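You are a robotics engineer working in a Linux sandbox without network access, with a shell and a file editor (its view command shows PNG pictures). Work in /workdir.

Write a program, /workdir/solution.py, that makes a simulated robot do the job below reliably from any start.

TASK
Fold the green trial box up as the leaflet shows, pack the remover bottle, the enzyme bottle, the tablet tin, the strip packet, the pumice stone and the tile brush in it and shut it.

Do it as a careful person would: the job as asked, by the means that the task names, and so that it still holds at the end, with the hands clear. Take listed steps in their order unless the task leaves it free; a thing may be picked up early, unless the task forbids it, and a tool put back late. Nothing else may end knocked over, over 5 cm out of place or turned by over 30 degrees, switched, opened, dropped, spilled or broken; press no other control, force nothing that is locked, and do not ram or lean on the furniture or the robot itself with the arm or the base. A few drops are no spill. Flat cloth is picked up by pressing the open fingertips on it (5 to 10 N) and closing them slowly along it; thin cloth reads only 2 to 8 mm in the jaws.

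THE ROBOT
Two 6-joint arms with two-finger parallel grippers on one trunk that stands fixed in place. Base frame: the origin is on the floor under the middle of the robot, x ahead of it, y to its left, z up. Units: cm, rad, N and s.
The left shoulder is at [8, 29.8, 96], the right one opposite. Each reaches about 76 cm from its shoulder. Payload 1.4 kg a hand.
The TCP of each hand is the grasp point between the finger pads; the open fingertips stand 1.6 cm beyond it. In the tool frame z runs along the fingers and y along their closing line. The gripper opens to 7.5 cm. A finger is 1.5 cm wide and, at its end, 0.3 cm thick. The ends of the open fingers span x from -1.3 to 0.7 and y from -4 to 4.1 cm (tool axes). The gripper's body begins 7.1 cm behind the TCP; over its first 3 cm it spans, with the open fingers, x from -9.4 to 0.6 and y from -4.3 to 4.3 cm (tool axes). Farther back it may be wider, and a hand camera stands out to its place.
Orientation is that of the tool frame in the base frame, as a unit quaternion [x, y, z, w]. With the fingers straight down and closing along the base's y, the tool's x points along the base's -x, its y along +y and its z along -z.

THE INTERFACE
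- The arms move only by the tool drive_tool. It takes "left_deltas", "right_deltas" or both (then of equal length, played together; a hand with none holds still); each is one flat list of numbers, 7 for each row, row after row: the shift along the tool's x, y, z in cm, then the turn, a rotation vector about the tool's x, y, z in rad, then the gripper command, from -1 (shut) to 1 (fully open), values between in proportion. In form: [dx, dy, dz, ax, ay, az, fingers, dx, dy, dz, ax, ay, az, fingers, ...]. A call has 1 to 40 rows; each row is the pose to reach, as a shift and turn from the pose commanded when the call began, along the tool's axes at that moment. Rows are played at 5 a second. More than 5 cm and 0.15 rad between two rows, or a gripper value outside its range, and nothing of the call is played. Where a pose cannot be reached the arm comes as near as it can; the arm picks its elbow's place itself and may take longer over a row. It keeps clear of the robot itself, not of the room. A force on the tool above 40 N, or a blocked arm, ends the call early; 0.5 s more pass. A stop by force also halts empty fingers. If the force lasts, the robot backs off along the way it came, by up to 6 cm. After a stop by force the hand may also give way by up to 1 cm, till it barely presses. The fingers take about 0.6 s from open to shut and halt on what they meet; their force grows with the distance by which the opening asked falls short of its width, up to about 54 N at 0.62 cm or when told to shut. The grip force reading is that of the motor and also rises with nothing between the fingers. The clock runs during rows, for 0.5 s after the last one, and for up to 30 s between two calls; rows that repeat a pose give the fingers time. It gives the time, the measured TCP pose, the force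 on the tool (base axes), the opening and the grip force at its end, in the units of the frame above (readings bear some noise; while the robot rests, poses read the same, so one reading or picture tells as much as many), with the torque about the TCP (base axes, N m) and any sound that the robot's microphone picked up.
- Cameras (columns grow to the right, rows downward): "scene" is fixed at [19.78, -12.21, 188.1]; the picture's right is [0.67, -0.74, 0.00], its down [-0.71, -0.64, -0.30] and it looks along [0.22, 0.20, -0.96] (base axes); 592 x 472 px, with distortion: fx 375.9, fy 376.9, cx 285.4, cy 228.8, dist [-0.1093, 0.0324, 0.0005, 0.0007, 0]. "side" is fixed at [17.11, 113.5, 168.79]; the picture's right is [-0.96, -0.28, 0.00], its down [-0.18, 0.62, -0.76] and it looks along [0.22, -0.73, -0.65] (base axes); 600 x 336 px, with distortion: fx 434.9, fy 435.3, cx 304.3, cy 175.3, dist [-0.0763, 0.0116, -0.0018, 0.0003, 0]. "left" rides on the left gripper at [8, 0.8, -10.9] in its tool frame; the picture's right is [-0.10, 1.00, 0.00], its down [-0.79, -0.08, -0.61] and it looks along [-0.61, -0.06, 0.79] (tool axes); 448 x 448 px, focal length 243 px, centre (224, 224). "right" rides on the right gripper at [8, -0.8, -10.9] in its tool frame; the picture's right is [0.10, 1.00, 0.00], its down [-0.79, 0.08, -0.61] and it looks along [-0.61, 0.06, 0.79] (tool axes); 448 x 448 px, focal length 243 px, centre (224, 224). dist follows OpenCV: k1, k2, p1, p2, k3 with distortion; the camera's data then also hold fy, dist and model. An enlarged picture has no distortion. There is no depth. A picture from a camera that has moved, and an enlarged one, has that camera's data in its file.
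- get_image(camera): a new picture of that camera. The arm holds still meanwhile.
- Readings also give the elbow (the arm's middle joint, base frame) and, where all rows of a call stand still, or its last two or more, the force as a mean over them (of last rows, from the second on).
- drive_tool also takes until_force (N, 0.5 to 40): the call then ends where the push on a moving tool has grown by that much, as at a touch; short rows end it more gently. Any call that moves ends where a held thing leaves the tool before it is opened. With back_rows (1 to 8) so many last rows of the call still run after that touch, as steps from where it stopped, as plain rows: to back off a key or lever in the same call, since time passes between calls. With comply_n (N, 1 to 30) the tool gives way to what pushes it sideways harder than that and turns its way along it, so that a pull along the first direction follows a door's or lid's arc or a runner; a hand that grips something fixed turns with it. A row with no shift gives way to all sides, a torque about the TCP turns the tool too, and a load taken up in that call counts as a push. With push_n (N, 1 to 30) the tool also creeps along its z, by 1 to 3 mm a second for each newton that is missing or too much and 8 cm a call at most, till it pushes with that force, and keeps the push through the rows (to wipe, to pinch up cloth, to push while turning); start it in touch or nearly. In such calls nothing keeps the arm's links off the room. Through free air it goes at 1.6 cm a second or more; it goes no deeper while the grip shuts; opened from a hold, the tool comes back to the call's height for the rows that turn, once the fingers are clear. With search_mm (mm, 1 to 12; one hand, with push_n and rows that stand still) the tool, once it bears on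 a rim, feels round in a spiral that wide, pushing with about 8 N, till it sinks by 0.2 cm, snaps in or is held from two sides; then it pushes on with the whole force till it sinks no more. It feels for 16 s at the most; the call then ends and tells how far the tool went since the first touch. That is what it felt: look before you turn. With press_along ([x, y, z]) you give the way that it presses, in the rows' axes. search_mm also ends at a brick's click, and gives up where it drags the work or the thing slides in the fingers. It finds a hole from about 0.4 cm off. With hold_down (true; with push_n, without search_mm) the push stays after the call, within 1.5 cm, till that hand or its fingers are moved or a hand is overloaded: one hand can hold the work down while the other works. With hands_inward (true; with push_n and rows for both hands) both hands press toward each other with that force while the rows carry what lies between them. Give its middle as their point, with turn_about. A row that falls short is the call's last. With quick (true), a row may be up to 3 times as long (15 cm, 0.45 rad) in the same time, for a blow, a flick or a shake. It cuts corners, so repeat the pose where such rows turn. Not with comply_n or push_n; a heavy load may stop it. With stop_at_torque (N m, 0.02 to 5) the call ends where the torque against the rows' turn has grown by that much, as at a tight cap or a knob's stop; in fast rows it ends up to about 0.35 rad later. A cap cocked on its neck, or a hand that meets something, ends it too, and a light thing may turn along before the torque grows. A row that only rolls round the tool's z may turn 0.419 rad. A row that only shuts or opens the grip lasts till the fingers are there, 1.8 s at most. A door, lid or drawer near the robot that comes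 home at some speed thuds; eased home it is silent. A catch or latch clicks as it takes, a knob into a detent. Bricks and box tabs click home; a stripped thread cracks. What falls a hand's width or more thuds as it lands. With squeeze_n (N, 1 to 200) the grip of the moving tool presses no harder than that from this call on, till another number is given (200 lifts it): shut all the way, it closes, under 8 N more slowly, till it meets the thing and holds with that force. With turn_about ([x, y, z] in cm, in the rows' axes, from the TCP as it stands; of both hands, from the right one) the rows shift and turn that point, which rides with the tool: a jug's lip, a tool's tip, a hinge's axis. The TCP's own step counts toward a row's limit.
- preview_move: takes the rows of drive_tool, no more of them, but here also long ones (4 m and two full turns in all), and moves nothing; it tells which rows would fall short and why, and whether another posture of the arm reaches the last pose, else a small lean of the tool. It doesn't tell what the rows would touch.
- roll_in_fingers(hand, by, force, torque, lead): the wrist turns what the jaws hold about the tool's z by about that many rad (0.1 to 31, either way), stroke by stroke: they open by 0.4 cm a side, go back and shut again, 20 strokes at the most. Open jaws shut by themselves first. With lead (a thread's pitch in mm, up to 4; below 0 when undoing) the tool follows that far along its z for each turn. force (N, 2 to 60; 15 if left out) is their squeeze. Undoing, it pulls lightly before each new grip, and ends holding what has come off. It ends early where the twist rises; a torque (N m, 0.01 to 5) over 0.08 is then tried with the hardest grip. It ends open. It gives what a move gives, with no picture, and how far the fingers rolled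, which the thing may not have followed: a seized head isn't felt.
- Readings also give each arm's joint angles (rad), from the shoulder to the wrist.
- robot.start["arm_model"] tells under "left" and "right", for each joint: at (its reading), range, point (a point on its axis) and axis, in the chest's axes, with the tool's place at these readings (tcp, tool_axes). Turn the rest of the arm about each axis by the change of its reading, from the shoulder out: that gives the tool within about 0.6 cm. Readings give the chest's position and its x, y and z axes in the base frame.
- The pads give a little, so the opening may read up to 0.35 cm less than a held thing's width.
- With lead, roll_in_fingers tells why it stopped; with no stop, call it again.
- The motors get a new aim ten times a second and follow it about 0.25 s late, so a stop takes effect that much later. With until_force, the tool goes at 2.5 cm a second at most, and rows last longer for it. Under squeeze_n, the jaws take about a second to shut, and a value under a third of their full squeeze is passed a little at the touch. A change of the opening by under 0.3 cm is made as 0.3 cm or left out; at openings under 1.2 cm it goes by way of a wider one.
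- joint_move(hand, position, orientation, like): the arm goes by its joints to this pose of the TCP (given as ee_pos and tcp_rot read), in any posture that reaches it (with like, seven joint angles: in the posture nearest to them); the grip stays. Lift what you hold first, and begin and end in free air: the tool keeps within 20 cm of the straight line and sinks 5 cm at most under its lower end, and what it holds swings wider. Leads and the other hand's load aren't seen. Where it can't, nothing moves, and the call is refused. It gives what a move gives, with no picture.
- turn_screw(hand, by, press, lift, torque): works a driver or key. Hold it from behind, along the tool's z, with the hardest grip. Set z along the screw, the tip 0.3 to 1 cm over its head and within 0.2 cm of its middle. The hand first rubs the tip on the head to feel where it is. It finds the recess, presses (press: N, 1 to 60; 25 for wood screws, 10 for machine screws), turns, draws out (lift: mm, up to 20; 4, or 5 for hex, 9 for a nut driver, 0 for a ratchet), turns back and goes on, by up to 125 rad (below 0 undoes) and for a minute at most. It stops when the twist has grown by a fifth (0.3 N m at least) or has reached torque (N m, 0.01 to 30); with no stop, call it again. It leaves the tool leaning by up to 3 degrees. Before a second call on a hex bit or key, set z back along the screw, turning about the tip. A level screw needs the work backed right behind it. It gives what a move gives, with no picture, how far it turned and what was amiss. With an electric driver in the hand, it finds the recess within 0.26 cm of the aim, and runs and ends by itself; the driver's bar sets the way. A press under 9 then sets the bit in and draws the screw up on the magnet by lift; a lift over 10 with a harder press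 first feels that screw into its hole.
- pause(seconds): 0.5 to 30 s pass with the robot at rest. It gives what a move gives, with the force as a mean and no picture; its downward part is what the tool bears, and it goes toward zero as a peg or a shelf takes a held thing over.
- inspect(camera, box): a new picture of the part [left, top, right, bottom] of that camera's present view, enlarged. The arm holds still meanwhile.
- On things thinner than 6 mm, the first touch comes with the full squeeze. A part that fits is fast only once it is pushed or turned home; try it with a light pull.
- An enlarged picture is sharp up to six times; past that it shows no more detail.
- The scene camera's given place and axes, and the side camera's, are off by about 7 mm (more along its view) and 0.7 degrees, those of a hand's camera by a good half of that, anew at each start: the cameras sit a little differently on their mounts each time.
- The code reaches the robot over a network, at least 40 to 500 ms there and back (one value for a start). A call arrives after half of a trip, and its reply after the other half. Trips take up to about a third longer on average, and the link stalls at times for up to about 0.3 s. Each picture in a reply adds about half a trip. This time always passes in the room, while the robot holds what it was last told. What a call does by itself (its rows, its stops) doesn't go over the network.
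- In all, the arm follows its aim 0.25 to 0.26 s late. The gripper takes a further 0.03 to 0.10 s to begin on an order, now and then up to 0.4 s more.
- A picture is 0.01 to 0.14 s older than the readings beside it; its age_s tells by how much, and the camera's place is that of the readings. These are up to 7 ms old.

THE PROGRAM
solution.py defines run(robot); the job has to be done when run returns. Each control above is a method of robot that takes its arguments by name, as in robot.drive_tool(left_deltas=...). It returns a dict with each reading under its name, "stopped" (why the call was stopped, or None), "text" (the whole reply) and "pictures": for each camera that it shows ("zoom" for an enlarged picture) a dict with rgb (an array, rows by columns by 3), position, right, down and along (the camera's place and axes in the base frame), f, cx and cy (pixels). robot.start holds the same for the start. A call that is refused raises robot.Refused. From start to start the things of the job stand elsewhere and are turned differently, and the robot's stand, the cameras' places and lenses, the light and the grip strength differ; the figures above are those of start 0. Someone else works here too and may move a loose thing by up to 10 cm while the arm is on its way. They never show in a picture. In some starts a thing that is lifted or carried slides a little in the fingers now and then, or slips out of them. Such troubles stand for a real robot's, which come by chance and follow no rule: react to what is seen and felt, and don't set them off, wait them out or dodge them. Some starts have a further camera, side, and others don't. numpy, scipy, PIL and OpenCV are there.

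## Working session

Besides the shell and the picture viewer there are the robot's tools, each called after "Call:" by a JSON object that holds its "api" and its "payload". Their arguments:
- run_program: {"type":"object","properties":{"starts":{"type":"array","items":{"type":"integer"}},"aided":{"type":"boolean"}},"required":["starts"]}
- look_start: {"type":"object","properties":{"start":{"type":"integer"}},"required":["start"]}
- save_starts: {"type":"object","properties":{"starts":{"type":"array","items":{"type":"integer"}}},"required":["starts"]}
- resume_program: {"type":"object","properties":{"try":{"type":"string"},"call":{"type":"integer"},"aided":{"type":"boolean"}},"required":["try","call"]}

Start 0 reads:
t: 0.0
left_ee_pos: [33.45, 27.19, 97.37]
left_tcp_rot: [0.01, 1.0, 0.003, 0.002]
left_wrist_force: [0.5, 0.6, 0.4]
left_moment: [0.01, -0.01, 0.0]
left_width: 7.5
left_gripper_force: 0.1
left_joint angles: [0.094, 0.178, 0.0, 1.655, 1.306, 1.578, 0.075]
left_elbow: [12.7, 29.41, 121.99]
right_ee_pos: [29.0, -41.99, 99.55]
right_tcp_rot: [0.006, 1.0, -0.003, -0.008]
right_wrist_force: [0.9, 0.4, 0.1]
right_moment: [-0.01, 0.02, 0.01]
right_width: 7.5
right_gripper_force: 0.2
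right_joint angles: [-0.408, 0.115, 0.0, 1.646, 1.393, 1.581, -0.398]
right_elbow: [10.6, -32.0, 122.19]
chest position: [0.0, 0.01, 95.99]
chest axes: [[1.0, 0.0, 0.0], [0.0, 1.0, 0.0], [0.0, 0.0, 1.0]]
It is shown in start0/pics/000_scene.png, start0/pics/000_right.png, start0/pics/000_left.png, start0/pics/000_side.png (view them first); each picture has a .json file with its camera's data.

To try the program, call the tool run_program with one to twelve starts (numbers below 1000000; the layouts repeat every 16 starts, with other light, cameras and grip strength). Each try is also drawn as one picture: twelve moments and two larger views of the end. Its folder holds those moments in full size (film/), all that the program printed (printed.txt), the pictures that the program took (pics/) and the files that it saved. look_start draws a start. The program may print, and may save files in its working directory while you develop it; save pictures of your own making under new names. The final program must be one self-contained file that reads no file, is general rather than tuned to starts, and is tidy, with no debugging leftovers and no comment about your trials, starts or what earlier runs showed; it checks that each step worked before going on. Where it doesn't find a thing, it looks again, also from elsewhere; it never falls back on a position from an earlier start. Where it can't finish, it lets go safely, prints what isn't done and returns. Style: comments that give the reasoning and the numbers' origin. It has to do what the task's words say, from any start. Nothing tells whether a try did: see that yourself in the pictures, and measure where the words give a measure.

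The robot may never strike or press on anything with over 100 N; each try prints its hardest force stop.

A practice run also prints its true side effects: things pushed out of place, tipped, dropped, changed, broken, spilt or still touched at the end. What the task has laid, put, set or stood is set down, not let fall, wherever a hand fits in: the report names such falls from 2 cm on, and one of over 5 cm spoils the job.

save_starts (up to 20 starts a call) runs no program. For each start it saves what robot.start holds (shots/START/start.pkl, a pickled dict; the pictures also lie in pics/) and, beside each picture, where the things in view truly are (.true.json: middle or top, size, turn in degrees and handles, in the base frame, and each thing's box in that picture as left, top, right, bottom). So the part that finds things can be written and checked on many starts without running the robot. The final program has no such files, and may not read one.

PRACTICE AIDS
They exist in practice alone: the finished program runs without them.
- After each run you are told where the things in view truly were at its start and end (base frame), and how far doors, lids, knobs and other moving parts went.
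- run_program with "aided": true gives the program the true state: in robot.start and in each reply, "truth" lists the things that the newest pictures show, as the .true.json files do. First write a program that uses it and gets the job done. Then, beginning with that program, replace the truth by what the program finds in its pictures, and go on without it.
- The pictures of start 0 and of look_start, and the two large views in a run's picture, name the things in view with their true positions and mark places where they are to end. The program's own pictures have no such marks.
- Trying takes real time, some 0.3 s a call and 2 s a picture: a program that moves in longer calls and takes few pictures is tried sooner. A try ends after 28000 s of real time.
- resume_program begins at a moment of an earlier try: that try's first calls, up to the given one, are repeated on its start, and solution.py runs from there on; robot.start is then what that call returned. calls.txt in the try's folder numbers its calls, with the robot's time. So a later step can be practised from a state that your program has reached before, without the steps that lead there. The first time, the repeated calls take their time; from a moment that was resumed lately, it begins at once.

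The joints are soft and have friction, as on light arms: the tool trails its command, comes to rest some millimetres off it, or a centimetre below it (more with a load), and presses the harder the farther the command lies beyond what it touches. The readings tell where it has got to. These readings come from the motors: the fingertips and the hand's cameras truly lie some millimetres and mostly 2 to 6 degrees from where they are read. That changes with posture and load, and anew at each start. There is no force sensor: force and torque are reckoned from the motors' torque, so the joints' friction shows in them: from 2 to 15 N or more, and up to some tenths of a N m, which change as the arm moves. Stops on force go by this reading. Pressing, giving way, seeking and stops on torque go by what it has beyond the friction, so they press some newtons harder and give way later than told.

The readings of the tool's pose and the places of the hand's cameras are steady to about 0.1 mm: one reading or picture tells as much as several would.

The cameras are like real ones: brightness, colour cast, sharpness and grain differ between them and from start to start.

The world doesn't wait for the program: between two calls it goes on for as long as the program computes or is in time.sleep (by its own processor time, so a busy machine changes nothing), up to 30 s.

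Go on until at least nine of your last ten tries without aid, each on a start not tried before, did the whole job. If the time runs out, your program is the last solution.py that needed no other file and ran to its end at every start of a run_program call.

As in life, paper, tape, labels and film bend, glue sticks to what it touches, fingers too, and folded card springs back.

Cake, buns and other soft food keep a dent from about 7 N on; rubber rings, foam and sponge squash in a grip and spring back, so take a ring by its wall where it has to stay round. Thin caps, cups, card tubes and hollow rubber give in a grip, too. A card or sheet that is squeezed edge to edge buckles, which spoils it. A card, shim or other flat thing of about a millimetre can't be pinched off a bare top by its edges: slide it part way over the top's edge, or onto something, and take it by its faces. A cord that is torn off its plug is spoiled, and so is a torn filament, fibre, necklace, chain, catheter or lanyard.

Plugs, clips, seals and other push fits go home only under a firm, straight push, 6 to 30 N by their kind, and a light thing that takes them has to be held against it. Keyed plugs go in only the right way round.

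```bash
cd /workdir; ls -laR . | head -50; cat start0/pics/*.json; nproc; free -g; python3 -V; pip list 2>/dev/null
```

```text
.:
total 16
drwxr-xr-x  4 agent agent 4096 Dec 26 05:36 .
drwxr-xr-x 22 root  root  4096 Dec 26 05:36 ..
drwxr-xr-x  2 agent agent 4096 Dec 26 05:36 pics
drwxr-xr-x  3 agent agent 4096 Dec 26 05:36 start0

./pics:
total 8
drwxr-xr-x 2 agent agent 4096 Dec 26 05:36 .
drwxr-xr-x 4 agent agent 4096 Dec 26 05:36 ..

./start0:
total 12
drwxr-xr-x 3 agent agent 4096 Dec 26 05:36 .
drwxr-xr-x 4 agent agent 4096 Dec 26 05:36 ..
drwxr-xr-x 2 agent agent 4096 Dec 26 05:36 pics

./start0/pics:
total 1300
drwxr-xr-x 2 agent agent   4096 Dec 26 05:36 .
drwxr-xr-x 3 agent agent   4096 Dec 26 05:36 ..
-rw-r--r-- 1 agent agent    195 Jan  1  1970 000_left.json
-rw-r--r-- 1 agent agent 302288 Jan  1  1970 000_left.png
-rw-r--r-- 1 agent agent    197 Jan  1  1970 000_right.json
-rw-r--r-- 1 agent agent 282953 Jan  1  1970 000_right.png
-rw-r--r-- 1 agent agent    274 Jan  1  1970 000_scene.json
-rw-r--r-- 1 agent agent 393318 Jan  1  1970 000_scene.png
-rw-r--r-- 1 agent agent    276 Jan  1  1970 000_side.json
-rw-r--r-- 1 agent agent 317194 Jan  1  1970 000_side.png
{"position": [25.43, 28.04, 108.33], "right": [0.1159, 0.9933, 0.007], "down": [0.7831, -0.0958, 0.6146], "along": [0.611, -0.0657, -0.7889], "f": 243.3, "cx": 224.0, "cy": 224.0, "age_s": 0.044}{"position": [21.2, -42.66, 110.56], "right": [-0.0858, 0.9963, -0.0033], "down": [0.7967, 0.0707, 0.6001], "along": [0.5981, 0.0488, -0.7999], "f": 243.3, "cx": 224.0, "cy": 224.0, "age_s": 0.033}{"position": [19.78, -12.21, 188.1], "right": [0.6698, -0.7425, 0.0], "down": [-0.7093, -0.6399, -0.2958], "along": [0.2196, 0.1981, -0.9553], "f": 375.9, "cx": 285.4, "cy": 228.8, "fy": 376.9, "dist": [-0.1093, 0.0324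, 0.0005, 0.0007, 0], "model": "radial", "age_s": 0.099}{"position": [17.11, 113.5, 168.79], "right": [-0.9586, -0.2846, 0.0], "down": [-0.1843, 0.6206, -0.7621], "along": [0.2169, -0.7306, -0.6474], "f": 434.9, "cx": 304.3, "cy": 175.3, "fy": 435.3, "dist": [-0.0763, 0.0116, -0.0018, 0.0003, 0], "model": "radial", "age_s": 0.032}2
               total        used        free      shared  buff/cache   available
Mem:               3           0           3           0           0           3
Swap:              0           0           0
Python 3.13.15
```

View /workdir/start0/pics/000_scene.png

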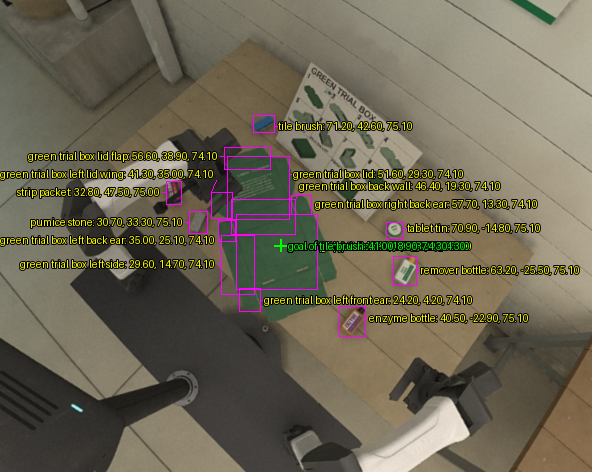

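View /workdir/start0/pics/000_right.png

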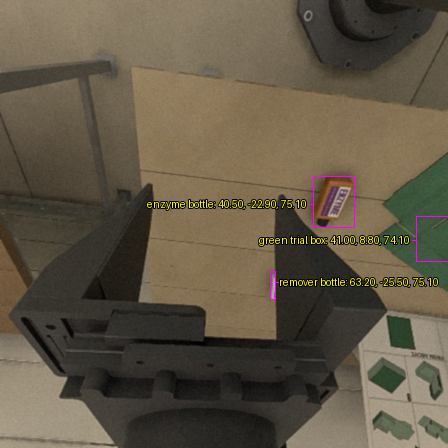

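View /workdir/start0/pics/000_left.png

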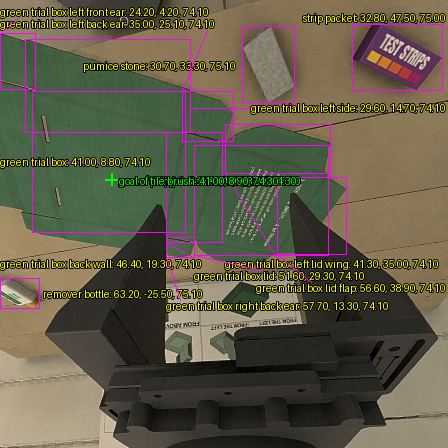

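View /workdir/start0/pics/000_side.png

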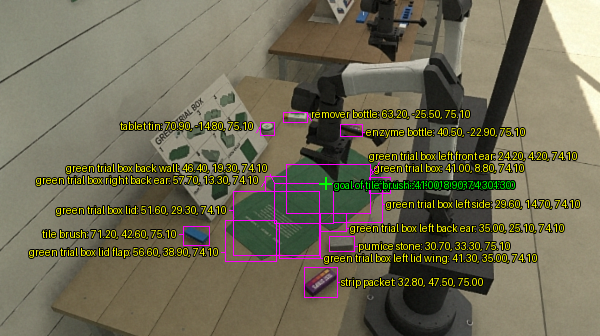

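Call:
{"api": "save_starts", "payload": {"starts": [0,1,2,3,4,5,6,7,8,9,10,11,12,13,14,15]}}

```text
shots/0: start.pkl, pics/000_scene.true.json, pics/000_right.true.json, pics/000_left.true.json, pics/000_side.true.json
shots/1: start.pkl, pics/000_scene.true.json, pics/000_right.true.json, pics/000_left.true.json, pics/000_side.true.json
shots/2: start.pkl, pics/000_scene.true.json, pics/000_right.true.json, pics/000_left.true.json, pics/000_side.true.json
shots/3: start.pkl, pics/000_scene.true.json, pics/000_right.true.json, pics/000_left.true.json, pics/000_side.true.json
shots/4: start.pkl, pics/000_scene.true.json, pics/000_right.true.json, pics/000_left.true.json, pics/000_side.true.json
shots/5: start.pkl, pics/000_scene.true.json, pics/000_right.true.json, pics/000_left.true.json, pics/000_side.true.json
shots/6: start.pkl, pics/000_scene.true.json, pics/000_right.true.json, pics/000_left.true.json, pics/000_side.true.json
shots/7: start.pkl, pics/000_scene.true.json, pics/000_right.true.json, pics/000_left.true.json, pics/000_side.true.json
shots/8: start.pkl, pics/000_scene.true.json, pics/000_right.true.json, pics/000_left.true.json, pics/000_side.true.json
shots/9: start.pkl, pics/000_scene.true.json, pics/000_right.true.json, pics/000_left.true.json, pics/000_side.true.json
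shots/10: start.pkl, pics/000_scene.true.json, pics/000_right.true.json, pics/000_left.true.json, pics/000_side.true.json
shots/11: start.pkl, pics/000_scene.true.json, pics/000_right.true.json, pics/000_left.true.json, pics/000_side.true.json
shots/12: start.pkl, pics/000_scene.true.json, pics/000_right.true.json, pics/000_left.true.json, pics/000_side.true.json
shots/13: start.pkl, pics/000_scene.true.json, pics/000_right.true.json, pics/000_left.true.json, pics/000_side.true.json
shots/14: start.pkl, pics/000_scene.true.json, pics/000_right.true.json, pics/000_left.true.json, pics/000_side.true.json
shots/15: start.pkl, pics/000_scene.true.json, pics/000_right.true.json, pics/000_left.true.json, pics/000_side.true.json
```

```bash
cd /workdir; ls shots/0/pics; cat shots/0/pics/000_scene.true.json; python3 -c "
import pickle
d=pickle.load(open('shots/0/start.pkl','rb'))
for k,v in d.items():
    if k=='pictures':
        for c,p in v.items(): print(c,{a:(b if a!='rgb' else b.shape) for a,b in p.items()})
    else: print(k,':',v)
"; python3 -c "
import numpy, scipy, cv2, PIL
print(numpy.__version__, scipy.__version__, cv2.__version__, PIL.__version__)
import pkgutil
print([m.name for m in pkgutil.iter_modules() if 'site-packages' in str(m.module_finder)])"
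```

```text
000_left.json
000_left.png
000_left.true.json
000_right.json
000_right.png
000_right.true.json
000_scene.json
000_scene.png
000_scene.true.json
000_side.json
000_side.png
000_side.true.json
{"time_s": 0.0, "things": [{"name": "green trial box", "centre": [41.0, 8.8, 74.1], "size": [20.3, 18.3, 0.3], "yaw": -27.0, "tilt": 0, "foot_top_z": [74.0, 74.3], "box": [236, 214, 317, 289]}, {"name": "remover bottle", "centre": [63.2, -25.5, 75.1], "size": [9.0, 4.2, 2.3], "yaw": 8.0, "tilt": 0, "foot_top_z": [74.0, 76.3], "box": [393, 256, 416, 285]}, {"name": "green trial box inside", "top": [41.0, 8.9, 74.3], "size": [17.6, 14.6], "yaw": -27.0}, {"name": "enzyme bottle", "centre": [40.5, -22.9, 75.1], "size": [9.0, 4.2, 2.3], "yaw": 1.0, "tilt": 0, "foot_top_z": [74.0, 76.3], "box": [339, 306, 365, 336]}, {"name": "tablet tin", "centre": [70.9, -14.8, 75.1], "size": [5.2, 5.2, 2.3], "yaw": -27.0, "tilt": 0, "foot_top_z": [74.0, 76.3], "box": [386, 222, 403, 238]}, {"name": "strip packet", "centre": [32.8, 47.5, 75.0], "size": [8.5, 3.4, 2.0], "yaw": 59.0, "tilt": 0, "foot_top_z": [74.0, 76.0], "box": [166, 181, 181, 204]}, {"name": "pumice stone", "centre": [30.7, 33.3, 75.1], "size": [6.5, 3.4, 2.2], "yaw": 21.0, "tilt": 0, "foot_top_z": [74.0, 76.2], "box": [189, 211, 207, 233]}, {"name": "tile brush", "centre": [71.2, 42.6, 75.1], "size": [7.2, 2.8, 2.3], "yaw": 166.0, "tilt": 0, "foot_top_z": [74.0, 76.3], "box": [253, 115, 274, 132]}, {"name": "green trial box left back ear", "centre": [35.0, 25.1, 74.1], "handles": [[37.0, 26.6, 74.1]], "moves": "turns", "axis": [0.89, -0.46, 0.0], "pivot": [33.6, 22.5, 74.1], "now": 0.0, "shut_open": [90.0, 0.0], "box": [218, 220, 235, 241]}, {"name": "green trial box left lid wing", "centre": [41.3, 35.0, 74.1], "handles": [[40.5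, 36.9, 74.1]], "moves": "turns", "axis": [0.46, 0.89, 0.0], "pivot": [43.0, 33.8, 74.1], "now": 0.0, "shut_open": [90.0, 0.0], "box": [211, 192, 232, 218]}, {"name": "green trial box left side", "centre": [29.6, 14.7, 74.1], "moves": "turns", "axis": [0.46, 0.89, 0.0], "pivot": [32.0, 13.5, 74.1], "now": 0.0, "shut_open": [90.0, 0.0], "box": [221, 235, 254, 294]}, {"name": "green trial box back wall", "centre": [46.4, 19.3, 74.1], "moves": "turns", "axis": [0.89, -0.46, 0.0], "pivot": [45.2, 16.9, 74.1], "now": -0.0, "shut_open": [90.0, 0.0], "box": [231, 199, 295, 234]}, {"name": "green trial box lid", "centre": [51.6, 29.3, 74.1], "moves": "turns", "axis": [0.89, -0.46, 0.0], "pivot": [47.6, 21.6, 74.1], "now": 0.0, "shut_open": [90.0, 0.0], "box": [227, 156, 289, 219]}, {"name": "green trial box left front ear", "centre": [24.2, 4.2, 74.1], "handles": [[24.1, 1.8, 74.1]], "moves": "turns", "axis": [-0.89, 0.46, 0.0], "pivot": [25.5, 6.9, 74.1], "now": -0.0, "shut_open": [90.0, 0.0], "box": [239, 288, 260, 311]}, {"name": "green trial box lid flap", "centre": [56.6, 38.9, 74.1], "handles": [[57.3, 40.3, 74.1]], "moves": "turns", "axis": [0.89, -0.46, 0.0], "pivot": [55.6, 37.0, 74.1], "now": 0.0, "shut_open": [90.0, 0.0], "box": [224, 147, 270, 169]}, {"name": "green trial box right back ear", "centre": [57.7, 13.3, 74.1], "handles": [[58.4, 15.5, 74.1]], "moves": "turns", "axis": [0.89, -0.46, 0.0], "pivot": [56.5, 10.7, 74.1], "now": 0.0, "shut_open": [90.0, 0.0], "box": [291, 195, 311, 214]}]}stopped : None
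text : t: 0.0
left_ee_pos: [33.45, 27.19, 97.37]
left_tcp_rot: [0.01, 1.0, 0.003, 0.002]
left_wrist_force: [0.5, 0.6, 0.4]
left_moment: [0.01, -0.01, 0.0]
left_width: 7.5
left_gripper_force: 0.1
left_joint angles: [0.094, 0.178, 0.0, 1.655, 1.306, 1.578, 0.075]
left_elbow: [12.7, 29.41, 121.99]
right_ee_pos: [29.0, -41.99, 99.55]
right_tcp_rot: [0.006, 1.0, -0.003, -0.008]
right_wrist_force: [0.9, 0.4, 0.1]
right_moment: [-0.01, 0.02, 0.01]
right_width: 7.5
right_gripper_force: 0.2
right_joint angles: [-0.408, 0.115, 0.0, 1.646, 1.393, 1.581, -0.398]
right_elbow: [10.6, -32.0, 122.19]
chest position: [0.0, 0.01, 95.99]
chest axes: [[1.0, 0.0, 0.0], [0.0, 1.0, 0.0], [0.0, 0.0, 1.0]]
t : 0.0
left_ee_pos : [33.45, 27.19, 97.37]
left_tcp_rot : [0.01, 1.0, 0.003, 0.002]
left_wrist_force : [0.5, 0.6, 0.4]
left_moment : [0.01, -0.01, 0.0]
left_width : 7.5
left_gripper_force : 0.1
left_joint angles : [0.094, 0.178, 0.0, 1.655, 1.306, 1.578, 0.075]
left_elbow : [12.7, 29.41, 121.99]
right_ee_pos : [29.0, -41.99, 99.55]
right_tcp_rot : [0.006, 1.0, -0.003, -0.008]
right_wrist_force : [0.9, 0.4, 0.1]
right_moment : [-0.01, 0.02, 0.01]
right_width : 7.5
right_gripper_force : 0.2
right_joint angles : [-0.408, 0.115, 0.0, 1.646, 1.393, 1.581, -0.398]
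right_elbow : [10.6, -32.0, 122.19]
chest position : [0.0, 0.01, 95.99]
chest axes : [[1.0, 0.0, 0.0], [0.0, 1.0, 0.0], [0.0, 0.0, 1.0]]
scene {'position': array([ 19.78, -12.21, 188.1 ]), 'right': array([ 0.6698, -0.7425,  0.    ]), 'down': array([-0.7093, -0.6399, -0.2958]), 'along': array([ 0.2196,  0.1981, -0.9553]), 'f': 375.9, 'cx': 285.4, 'cy': 228.8, 'fy': 376.9, 'dist': array([-0.1093,  0.0324,  0.0005,  0.0007,  0.    ]), 'model': 'radial', 'age_s': 0.099, 'rgb': (472, 592, 3)}
right {'position': array([ 21.2 , -42.66, 110.56]), 'right': array([-0.0858,  0.9963, -0.0033]), 'down': array([0.7967, 0.0707, 0.6001]), 'along': array([ 0.5981,  0.0488, -0.7999]), 'f': 243.3, 'cx': 224.0, 'cy': 224.0, 'age_s': 0.033, 'rgb': (448, 448, 3)}
left {'position': array([ 25.43,  28.04, 108.33]), 'right': array([0.1159, 0.9933, 0.007 ]), 'down': array([ 0.7831, -0.0958,  0.6146]), 'along': array([ 0.611 , -0.0657, -0.7889]), 'f': 243.3, 'cx': 224.0, 'cy': 224.0, 'age_s': 0.044, 'rgb': (448, 448, 3)}
side {'position': array([ 17.11, 113.5 , 168.79]), 'right': array([-0.9586, -0.2846,  0.    ]), 'down': array([-0.1843,  0.6206, -0.7621]), 'along': array([ 0.2169, -0.7306, -0.6474]), 'f': 434.9, 'cx': 304.3, 'cy': 175.3, 'fy': 435.3, 'dist': array([-0.0763,  0.0116, -0.0018,  0.0003,  0.    ]), 'model': 'radial', 'age_s': 0.032, 'rgb': (336, 600, 3)}
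arm_model : {'left': {'at': [0.09407, 0.17855, 0.0, 1.6544, 1.30586, 1.57795, 0.07575], 'range': [[-2.58309, 3.01942], [-1.53589, 2.05949], [0.0, 0.0], [0.03491, 3.05433], [-1.53589, 1.53589], [0.03491, 3.10669], [-2.05949, 2.05949]], 'point': [[6.0, 30.0, -4.09], [7.99, 29.81, 0.0], [7.99, 29.81, 0.0], [12.66, 29.37, 25.98], [37.77, 27.0, 25.43], [41.72, 26.63, 18.04], [37.8, 27.02, 14.5]], 'axis': [[0.0, 0.0, -1.0], [0.0939, 0.9956, 0.0], [0.0, 0.0, 0.0], [0.0939, 0.9956, 0.0], [0.0939, 0.9956, 0.0], [0.9956, -0.0939, 0.0029], [-0.0036, -0.0068, 1.0]], 'slides': [False, False, False, False, False, False, False], 'tcp': [33.45, 27.19, 1.38], 'tool_axes': [[-0.9998, 0.0184, -0.0035], [0.0183, 0.9998, 0.0068], [0.0036, 0.0068, -1.0]]}, 'right': {'at': [-0.40858, 0.11467, 0.0, 1.6455, 1.39347, 1.58074, -0.39706], 'range': [[-2.58309, 3.01942], [-1.53589, 2.05949], [0.0, 0.0], [0.03491, 3.05433], [-1.53589, 1.53589], [0.03491, 3.10669], [-2.05949, 2.05949]], 'point': [[6.0, -30.0, -4.09], [7.84, -30.79, 0.0], [7.84, -30.79, 0.0], [10.61, -31.99, 26.23], [33.73, -42.0, 27.51], [37.27, -43.54, 20.06], [33.59, -41.99, 16.58]], 'axis': [[0.0, 0.0, 1.0], [0.3974, 0.9177, 0.0], [0.0, 0.0, 0.0], [0.3974, 0.9177, 0.0], [0.3974, 0.9177, 0.0], [-0.9176, 0.3973, 0.012], [-0.015, -0.0044, -0.9999]], 'slides': [False, False, False, False, False, False, False], 'tcp': [29.0, -41.99, 3.55], 'tool_axes': [[-0.9998, 0.0116, 0.0149], [0.0115, 0.9999, -0.0045], [-0.015, -0.0044, -0.9999]]}}
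2.3.5 1.16.1 4.12.0 12.3.0
['OpenGL', 'PIL', 'absl', 'etils', 'fsspec', 'glfw', 'importlib_resources', 'mujoco', 'numpy', 'scipy', 'typing_extensions', 'zipp']
```

```bash
cd /workdir; mkdir -p v; python3 -c "
import pickle, numpy as np, cv2
ims=[]
for s in range(16):
    d=pickle.load(open(f'shots/{s}/start.pkl','rb'))
    im=d['pictures']['scene']['rgb']
    print(s, list(d['pictures']), im.shape, d['pictures']['scene']['position'], d['pictures']['scene']['f'], d['chest position'], d['left_ee_pos'], d['right_ee_pos'])
    c=np.zeros((480,640,3),np.uint8); h,w=im.shape[:2]; c[:min(h,480),:min(w,640)]=im[:480,:640]
    cv2.putText(c,str(s),(10,30),0,1,(255,255,0),2)
    ims.append(c)
for k in range(4):
    a=ims[4*k:4*k+4]
    cv2.imwrite(f'v/sc{k}.png',np.vstack([np.hstack(a[:2]),np.hstack(a[2:])])[:,:,::-1])
"
```

```text
0 ['scene', 'right', 'left', 'side'] (472, 592, 3) [ 19.78 -12.21 188.1 ] 375.9 [0.0, 0.01, 95.99] [33.45, 27.19, 97.37] [29.0, -41.99, 99.55]
1 ['scene', 'right', 'left', 'side'] (472, 592, 3) [ 23.25  29.29 181.54] 411.4 [-0.01, 0.02, 96.0] [32.11, 52.78, 95.1] [33.19, -51.92, 95.15]
2 ['scene', 'right', 'left', 'side'] (472, 592, 3) [ 69.58  20.   188.  ] 378.4 [0.0, -0.01, 96.01] [33.84, 20.39, 94.91] [30.86, -12.07, 95.01]
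3 ['scene', 'right', 'left', 'side'] (472, 592, 3) [ -6.49  10.95 217.84] 524.8 [-0.0, 0.0, 96.0] [30.22, 14.16, 100.54] [30.76, -12.24, 94.97]
4 ['scene', 'right', 'left', 'side'] (472, 592, 3) [ 62.93  22.28 182.61] 481.5 [0.0, 0.0, 96.0] [20.42, 52.1, 101.86] [38.15, -43.2, 95.02]
5 ['scene', 'right', 'left', 'side'] (472, 592, 3) [ 17.98 -12.34 182.78] 397.5 [0.01, -0.0, 96.01] [26.05, 58.5, 95.12] [29.56, -40.62, 94.87]
6 ['scene', 'right', 'left', 'side'] (472, 592, 3) [ 36.37  -0.2  187.96] 321.7 [0.0, 0.01, 96.0] [30.28, 55.17, 94.99] [32.16, -7.9, 95.08]
7 ['scene', 'right', 'left', 'side'] (472, 592, 3) [ 14.72  21.89 188.44] 490.8 [-0.01, 0.0, 95.99] [25.36, 59.02, 95.05] [37.71, -44.18, 94.97]
8 ['scene', 'right', 'left', 'side'] (472, 592, 3) [ 63.21 -14.29 186.63] 378.3 [0.0, -0.01, 95.99] [28.23, 17.7, 99.63] [25.76, -8.21, 101.38]
9 ['scene', 'right', 'left', 'side'] (472, 592, 3) [ 29.67 -36.58 180.5 ] 452.7 [-0.02, 0.0, 95.98] [28.41, 42.57, 99.88] [28.6, -56.59, 95.0]
10 ['scene', 'right', 'left', 'side'] (472, 592, 3) [ 14.76  19.34 185.26] 475.6 [0.01, -0.0, 96.02] [24.54, 48.04, 100.12] [31.36, -11.13, 98.4]
11 ['scene', 'right', 'left', 'side'] (472, 592, 3) [ 24.56   8.94 187.24] 392.1 [-0.0, -0.0, 96.0] [23.34, 49.34, 97.47] [28.56, -42.65, 98.42]
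12 ['scene', 'right', 'left', 'side'] (472, 592, 3) [ 26.92   0.22 187.41] 399.7 [0.01, 0.03, 96.03] [36.47, 46.88, 95.16] [30.33, -25.74, 100.31]
13 ['scene', 'right', 'left', 'side'] (472, 592, 3) [ -5.56 -15.63 214.28] 465.3 [0.01, 0.0, 95.99] [29.4, 56.25, 95.2] [31.98, -9.13, 94.94]
14 ['scene', 'right', 'left', 'side'] (472, 592, 3) [  1.91   0.32 147.75] 332.2 [-0.01, -0.02, 96.03] [29.84, 14.58, 100.62] [35.03, -48.57, 94.89]
15 ['scene', 'right', 'left', 'side'] (472, 592, 3) [ 58.08   2.41 186.25] 366.5 [0.0, -0.0, 95.99] [28.65, 42.65, 101.13] [31.05, -24.2, 98.27]
```

View /workdir/v/sc0.png

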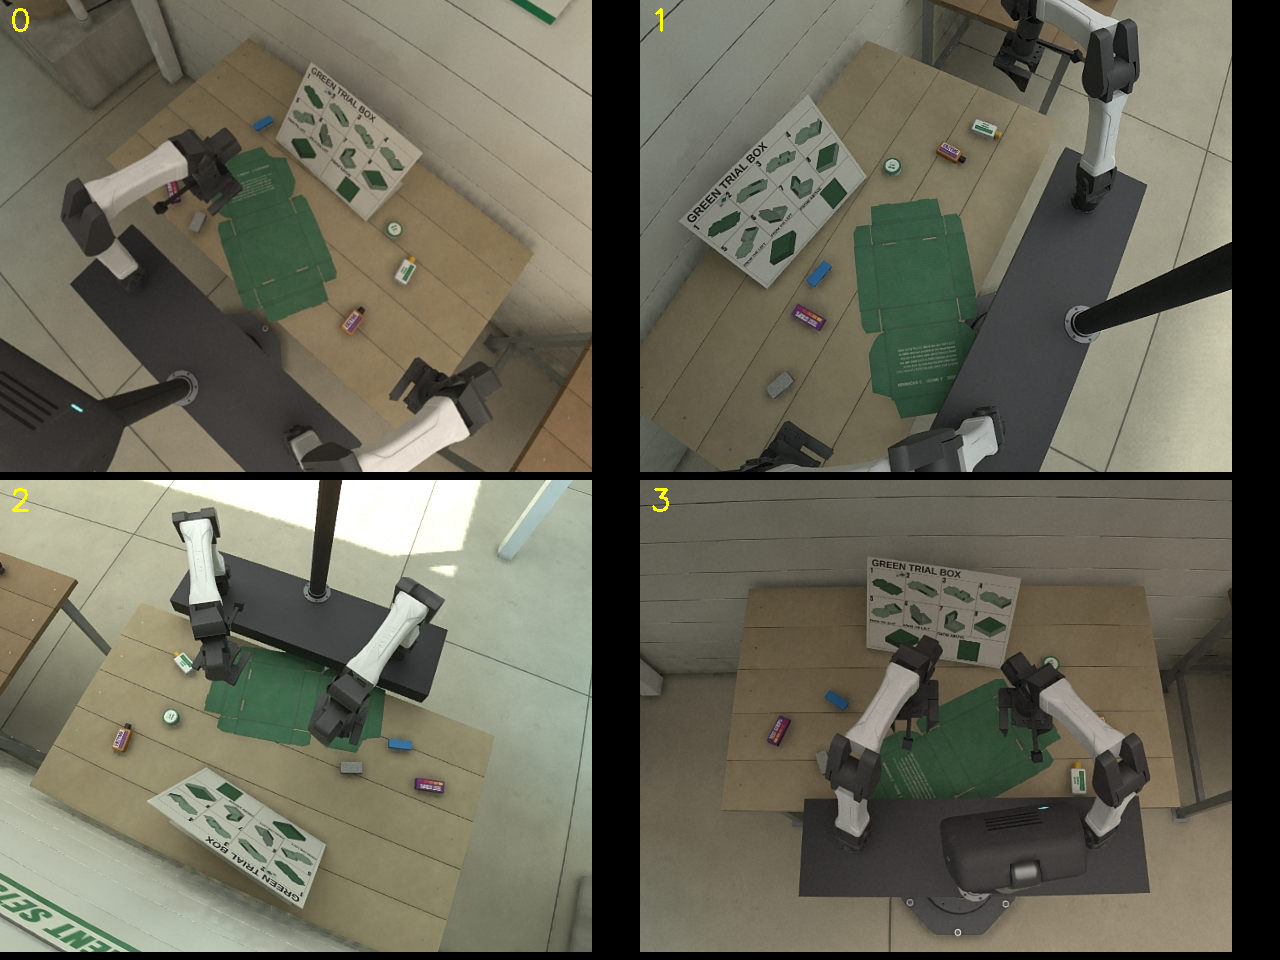

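View /workdir/v/sc1.png

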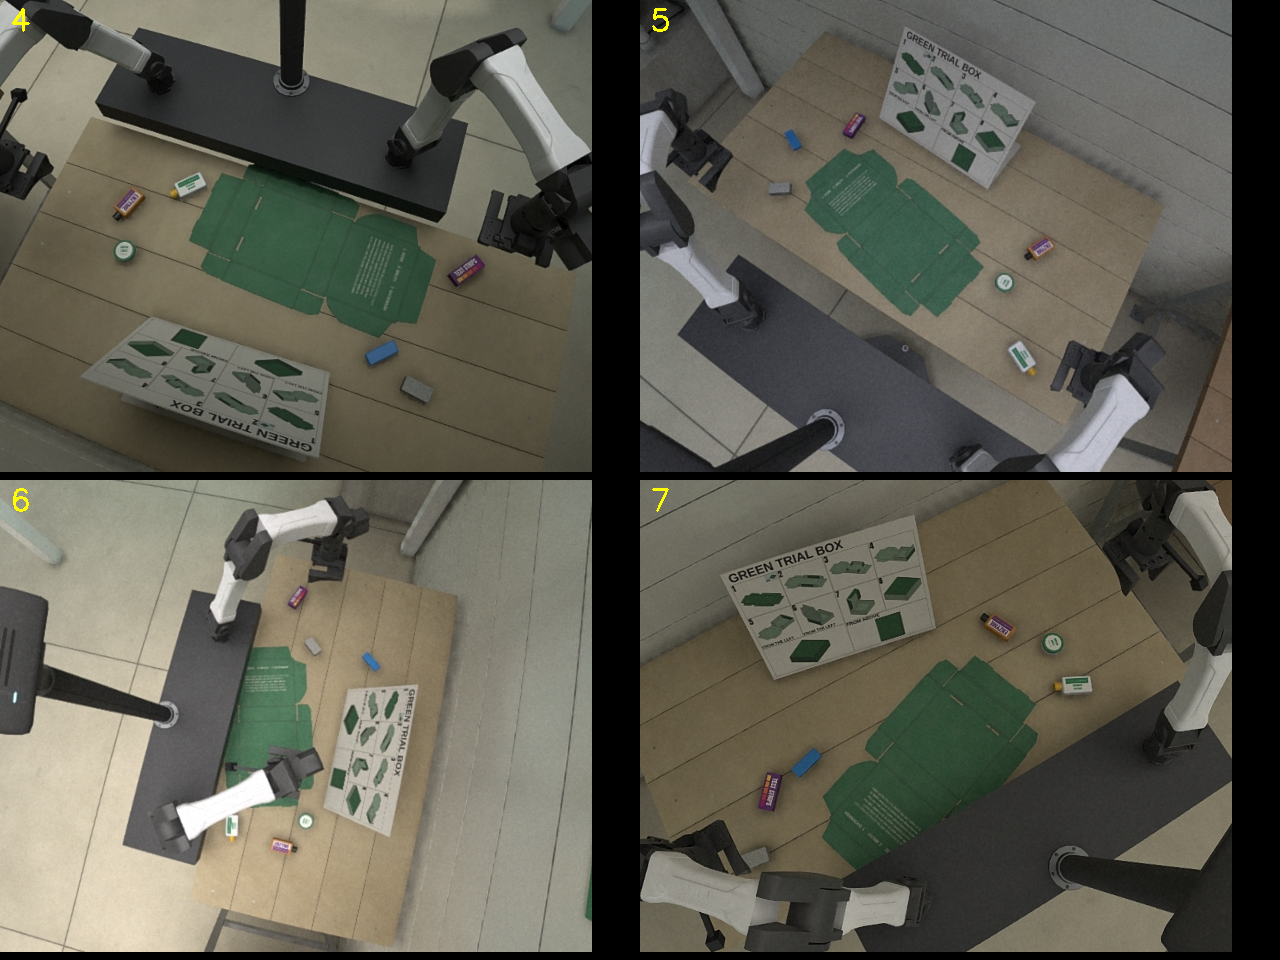

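View /workdir/v/sc2.png

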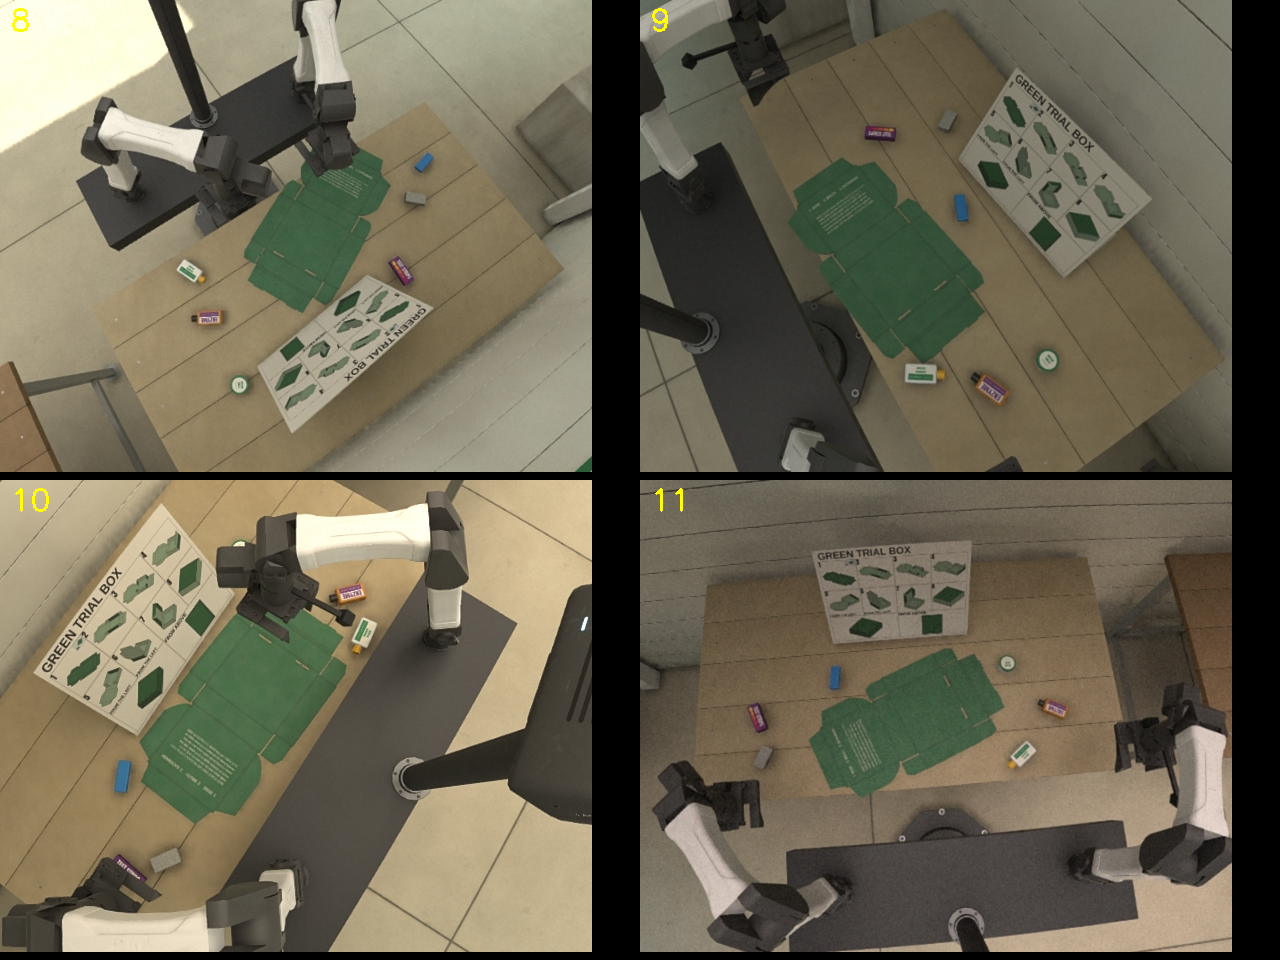

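View /workdir/v/sc3.png

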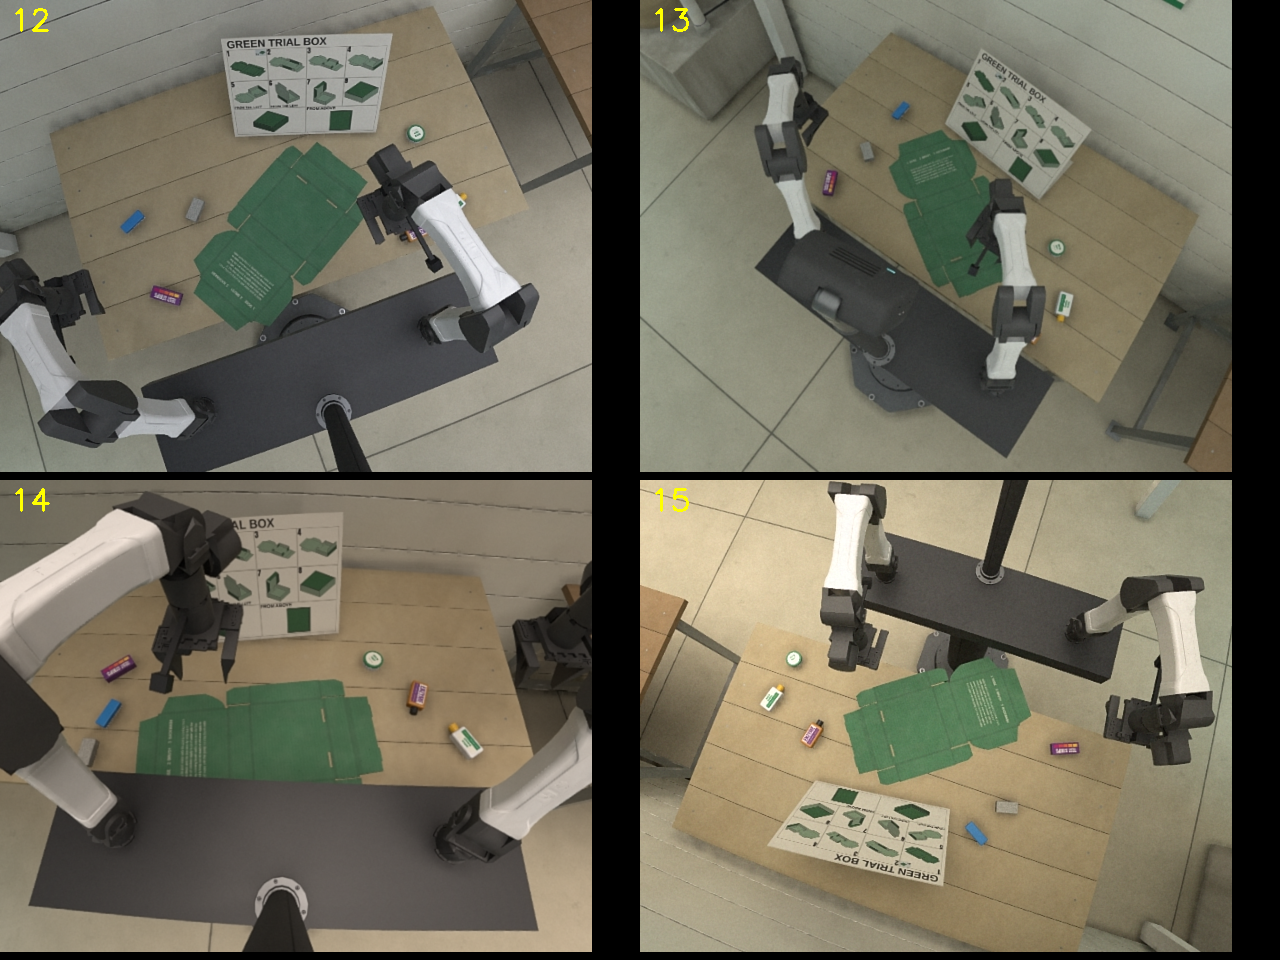

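```bash
cd /workdir; cat > tr.py <<'E'
import json,glob
def truth(s):
    T={}
    for f in sorted(glob.glob(f'shots/{s}/pics/*.true.json')):
        for t in json.load(open(f))['things']:
            T.setdefault(t['name'],t)
    return T
if __name__=='__main__':
  for s in range(16):
    T=truth(s)
    print(s, end=' ')
    for n in ['green trial box','remover bottle','enzyme bottle','tablet tin','strip packet','pumice stone','tile brush']:
        t=T.get(n)
        print(n[:5], t and (t['centre'][:2], t['yaw']), end=' ')
    print(T['green trial box']['size'], T['green trial box']['centre'][2])
  names=set()
  for s in range(16):
    for n,t in truth(s).items(): names.add((n,tuple(t.get('size',()))))
  for n in sorted(names): print(n)
E
python3 tr.py
```

```text
0 green ([41.0, 8.8], -27.0) remov ([63.2, -25.5], 8.0) enzym ([40.5, -22.9], 1.0) table ([70.9, -14.8], -27.0) strip ([32.8, 47.5], 59.0) pumic ([30.7, 33.3], 21.0) tile  ([71.2, 42.6], 166.0) [20.3, 18.3, 0.3] 74.1
1 green ([38.1, 4.5], 36.0) remov ([39.3, -44.7], -175.0) enzym ([45.1, -32.1], 176.0) table ([58.4, -19.8], 15.0) strip ([56.0, 28.5], 0.0) pumic ([53.2, 46.0], -110.0) tile  ([59.6, 17.5], 80.0) [20.3, 18.3, 0.3] 74.1
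2 green ([29.5, -1.6], 12.0) remov ([30.8, -33.1], -115.0) enzym ([61.3, -38.8], -172.0) table ([49.5, -27.7], 4.0) strip ([38.6, 54.0], -76.0) pumic ([42.6, 30.1], -69.0) tile  ([30.2, 41.7], -74.0) [20.3, 18.3, 0.3] 74.1
3 green ([34.7, -4.8], 27.0) remov ([23.4, -30.7], -3.0) enzym ([37.2, -38.8], -171.0) table ([58.1, -25.8], -64.0) strip ([38.0, 54.8], -22.0) pumic ([28.4, 40.9], -159.0) tile  ([47.1, 38.1], 56.0) [20.3, 18.3, 0.3] 74.1
4 green ([29.5, 9.7], -3.0) remov ([25.9, -16.3], -43.0) enzym ([35.2, -28.6], -17.0) table ([46.0, -23.8], 109.0) strip ([23.5, 53.5], 143.0) pumic ([53.2, 49.1], 81.0) tile  ([48.2, 39.6], -46.0) [20.3, 18.3, 0.3] 74.1
5 green ([45.1, 10.2], -12.0) remov ([34.0, -32.5], -116.0) enzym ([62.7, -22.3], 155.0) table ([49.1, -18.5], -179.0) strip ([68.6, 45.9], -176.0) pumic ([38.6, 51.9], 125.0) tile  ([53.8, 59.0], 64.0) [20.3, 18.3, 0.3] 74.1
6 green ([29.6, -2.5], 15.0) remov ([23.9, -31.9], -79.0) enzym ([42.5, -34.0], -1.0) table ([47.7, -23.8], 89.0) strip ([27.2, 53.5], 70.0) pumic ([36.7, 36.2], 140.0) tile  ([58.3, 35.4], 143.0) [20.3, 18.3, 0.3] 74.1
7 green ([31.2, 6.2], 20.0) remov ([28.4, -26.0], 64.0) enzym ([50.8, -18.3], 24.0) table ([39.8, -27.6], 167.0) strip ([41.6, 48.7], 140.0) pumic ([29.8, 58.3], 81.0) tile  ([43.2, 38.1], 105.0) [20.3, 18.3, 0.3] 74.1
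8 green ([43.6, 6.9], 26.0) remov ([33.0, -28.1], 24.0) enzym ([46.8, -31.3], -119.0) table ([67.8, -33.0], -31.0) strip ([67.3, 24.8], -2.0) pumic ([51.6, 42.9], 46.0) tile  ([43.4, 53.3], -77.0) [20.3, 18.3, 0.3] 74.1
9 green ([40.4, -6.6], 9.0) remov ([33.5, -30.2], -33.0) enzym ([44.4, -40.0], 113.0) table ([59.1, -42.0], -84.0) strip ([55.1, 31.3], 145.0) pumic ([73.4, 25.4], 34.0) tile  ([62.3, 0.5], 66.0) [20.3, 18.3, 0.3] 74.1
10 green ([35.3, -3.2], -3.0) remov ([20.6, -25.1], 98.0) enzym ([29.5, -32.4], 48.0) table ([58.4, -28.1], 80.0) strip ([35.9, 50.6], 174.0) pumic ([30.2, 43.3], 57.0) tile  ([49.2, 33.8], 117.0) [20.3, 18.3, 0.3] 74.1
11 green ([52.8, 3.5], 22.0) remov ([36.5, -21.3], 127.0) enzym ([50.0, -33.0], 62.0) table ([64.7, -21.1], 88.0) strip ([54.2, 55.2], -159.0) pumic ([42.2, 53.1], 152.0) tile  ([64.5, 31.3], -6.0) [20.3, 18.3, 0.3] 74.1
12 green ([46.5, -9.5], 30.0) remov ([33.7, -52.8], -69.0) enzym ([30.1, -38.8], 93.0) table ([57.2, -50.5], 96.0) strip ([36.9, 33.1], 55.0) pumic ([57.4, 18.0], 139.0) tile  ([60.2, 36.3], -65.0) [20.3, 18.3, 0.3] 74.1
13 green ([40.9, 2.8], -32.0) remov ([37.8, -36.7], -162.0) enzym ([25.2, -30.9], 87.0) table ([52.7, -25.4], -133.0) strip ([28.5, 47.2], 28.0) pumic ([44.9, 44.3], 53.0) tile  ([64.4, 44.6], 0.0) [20.3, 18.3, 0.3] 74.1
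14 green ([28.8, -0.6], 8.0) remov ([30.0, -41.8], 33.0) enzym ([40.6, -31.6], 161.0) table ([51.2, -21.2], -146.0) strip ([46.1, 45.4], 129.0) pumic ([22.9, 47.1], -2.0) tile  ([33.0, 44.2], 159.0) [20.3, 18.3, 0.3] 74.1
15 green ([46.2, -7.6], 36.0) remov ([52.3, -53.1], 165.0) enzym ([58.6, -36.4], 168.0) table ([38.5, -51.4], 142.0) strip ([38.2, 39.0], -69.0) pumic ([60.7, 27.0], 104.0) tile  ([70.8, 20.6], 60.0) [20.3, 18.3, 0.3] 74.1
('enzyme bottle', (9.0, 4.2, 2.3))
('green trial box', (20.3, 18.3, 0.3))
('green trial box back wall', ())
('green trial box front wall', ())
('green trial box inner wall', ())
('green trial box inside', (17.6, 14.6))
('green trial box left back ear', ())
('green trial box left front ear', ())
('green trial box left lid wing', ())
('green trial box left side', ())
('green trial box lid', ())
('green trial box lid flap', ())
('green trial box right back ear', ())
('green trial box right front ear', ())
('green trial box right lid wing', ())
('green trial box right side', ())
('green trial box wall top', ())
('pumice stone', (6.5, 3.4, 2.2))
('remover bottle', (9.0, 4.2, 2.3))
('strip packet', (8.5, 3.4, 2.0))
('tablet tin', (5.2, 5.2, 2.3))
('tile brush', (7.2, 2.8, 2.3))
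```

```bash
cd /workdir; cat > solution.py <<'E'
import numpy as np, pickle
from PIL import Image
def run(robot):
    print(robot.start.get('truth'))
    print([a for a in dir(robot) if not a.startswith('_')])
    for i,b in enumerate([[170,20,340,165],[175,30,260,100],[250,25,335,95],[175,70,260,140],[250,65,335,135],[195,105,280,170],[255,100,340,165],
                [165,145,370,300],[165,190,260,300],[270,145,370,240],[225,170,325,275]]):
        r=robot.inspect(camera='scene',box=b)
        p=r['pictures']['zoom']
        print({k:(v if k!='rgb' else v.shape) for k,v in p.items()}, r['text'])
        Image.fromarray(p['rgb']).save(f'z{i}.png')
E
```

```text
(no output)
```

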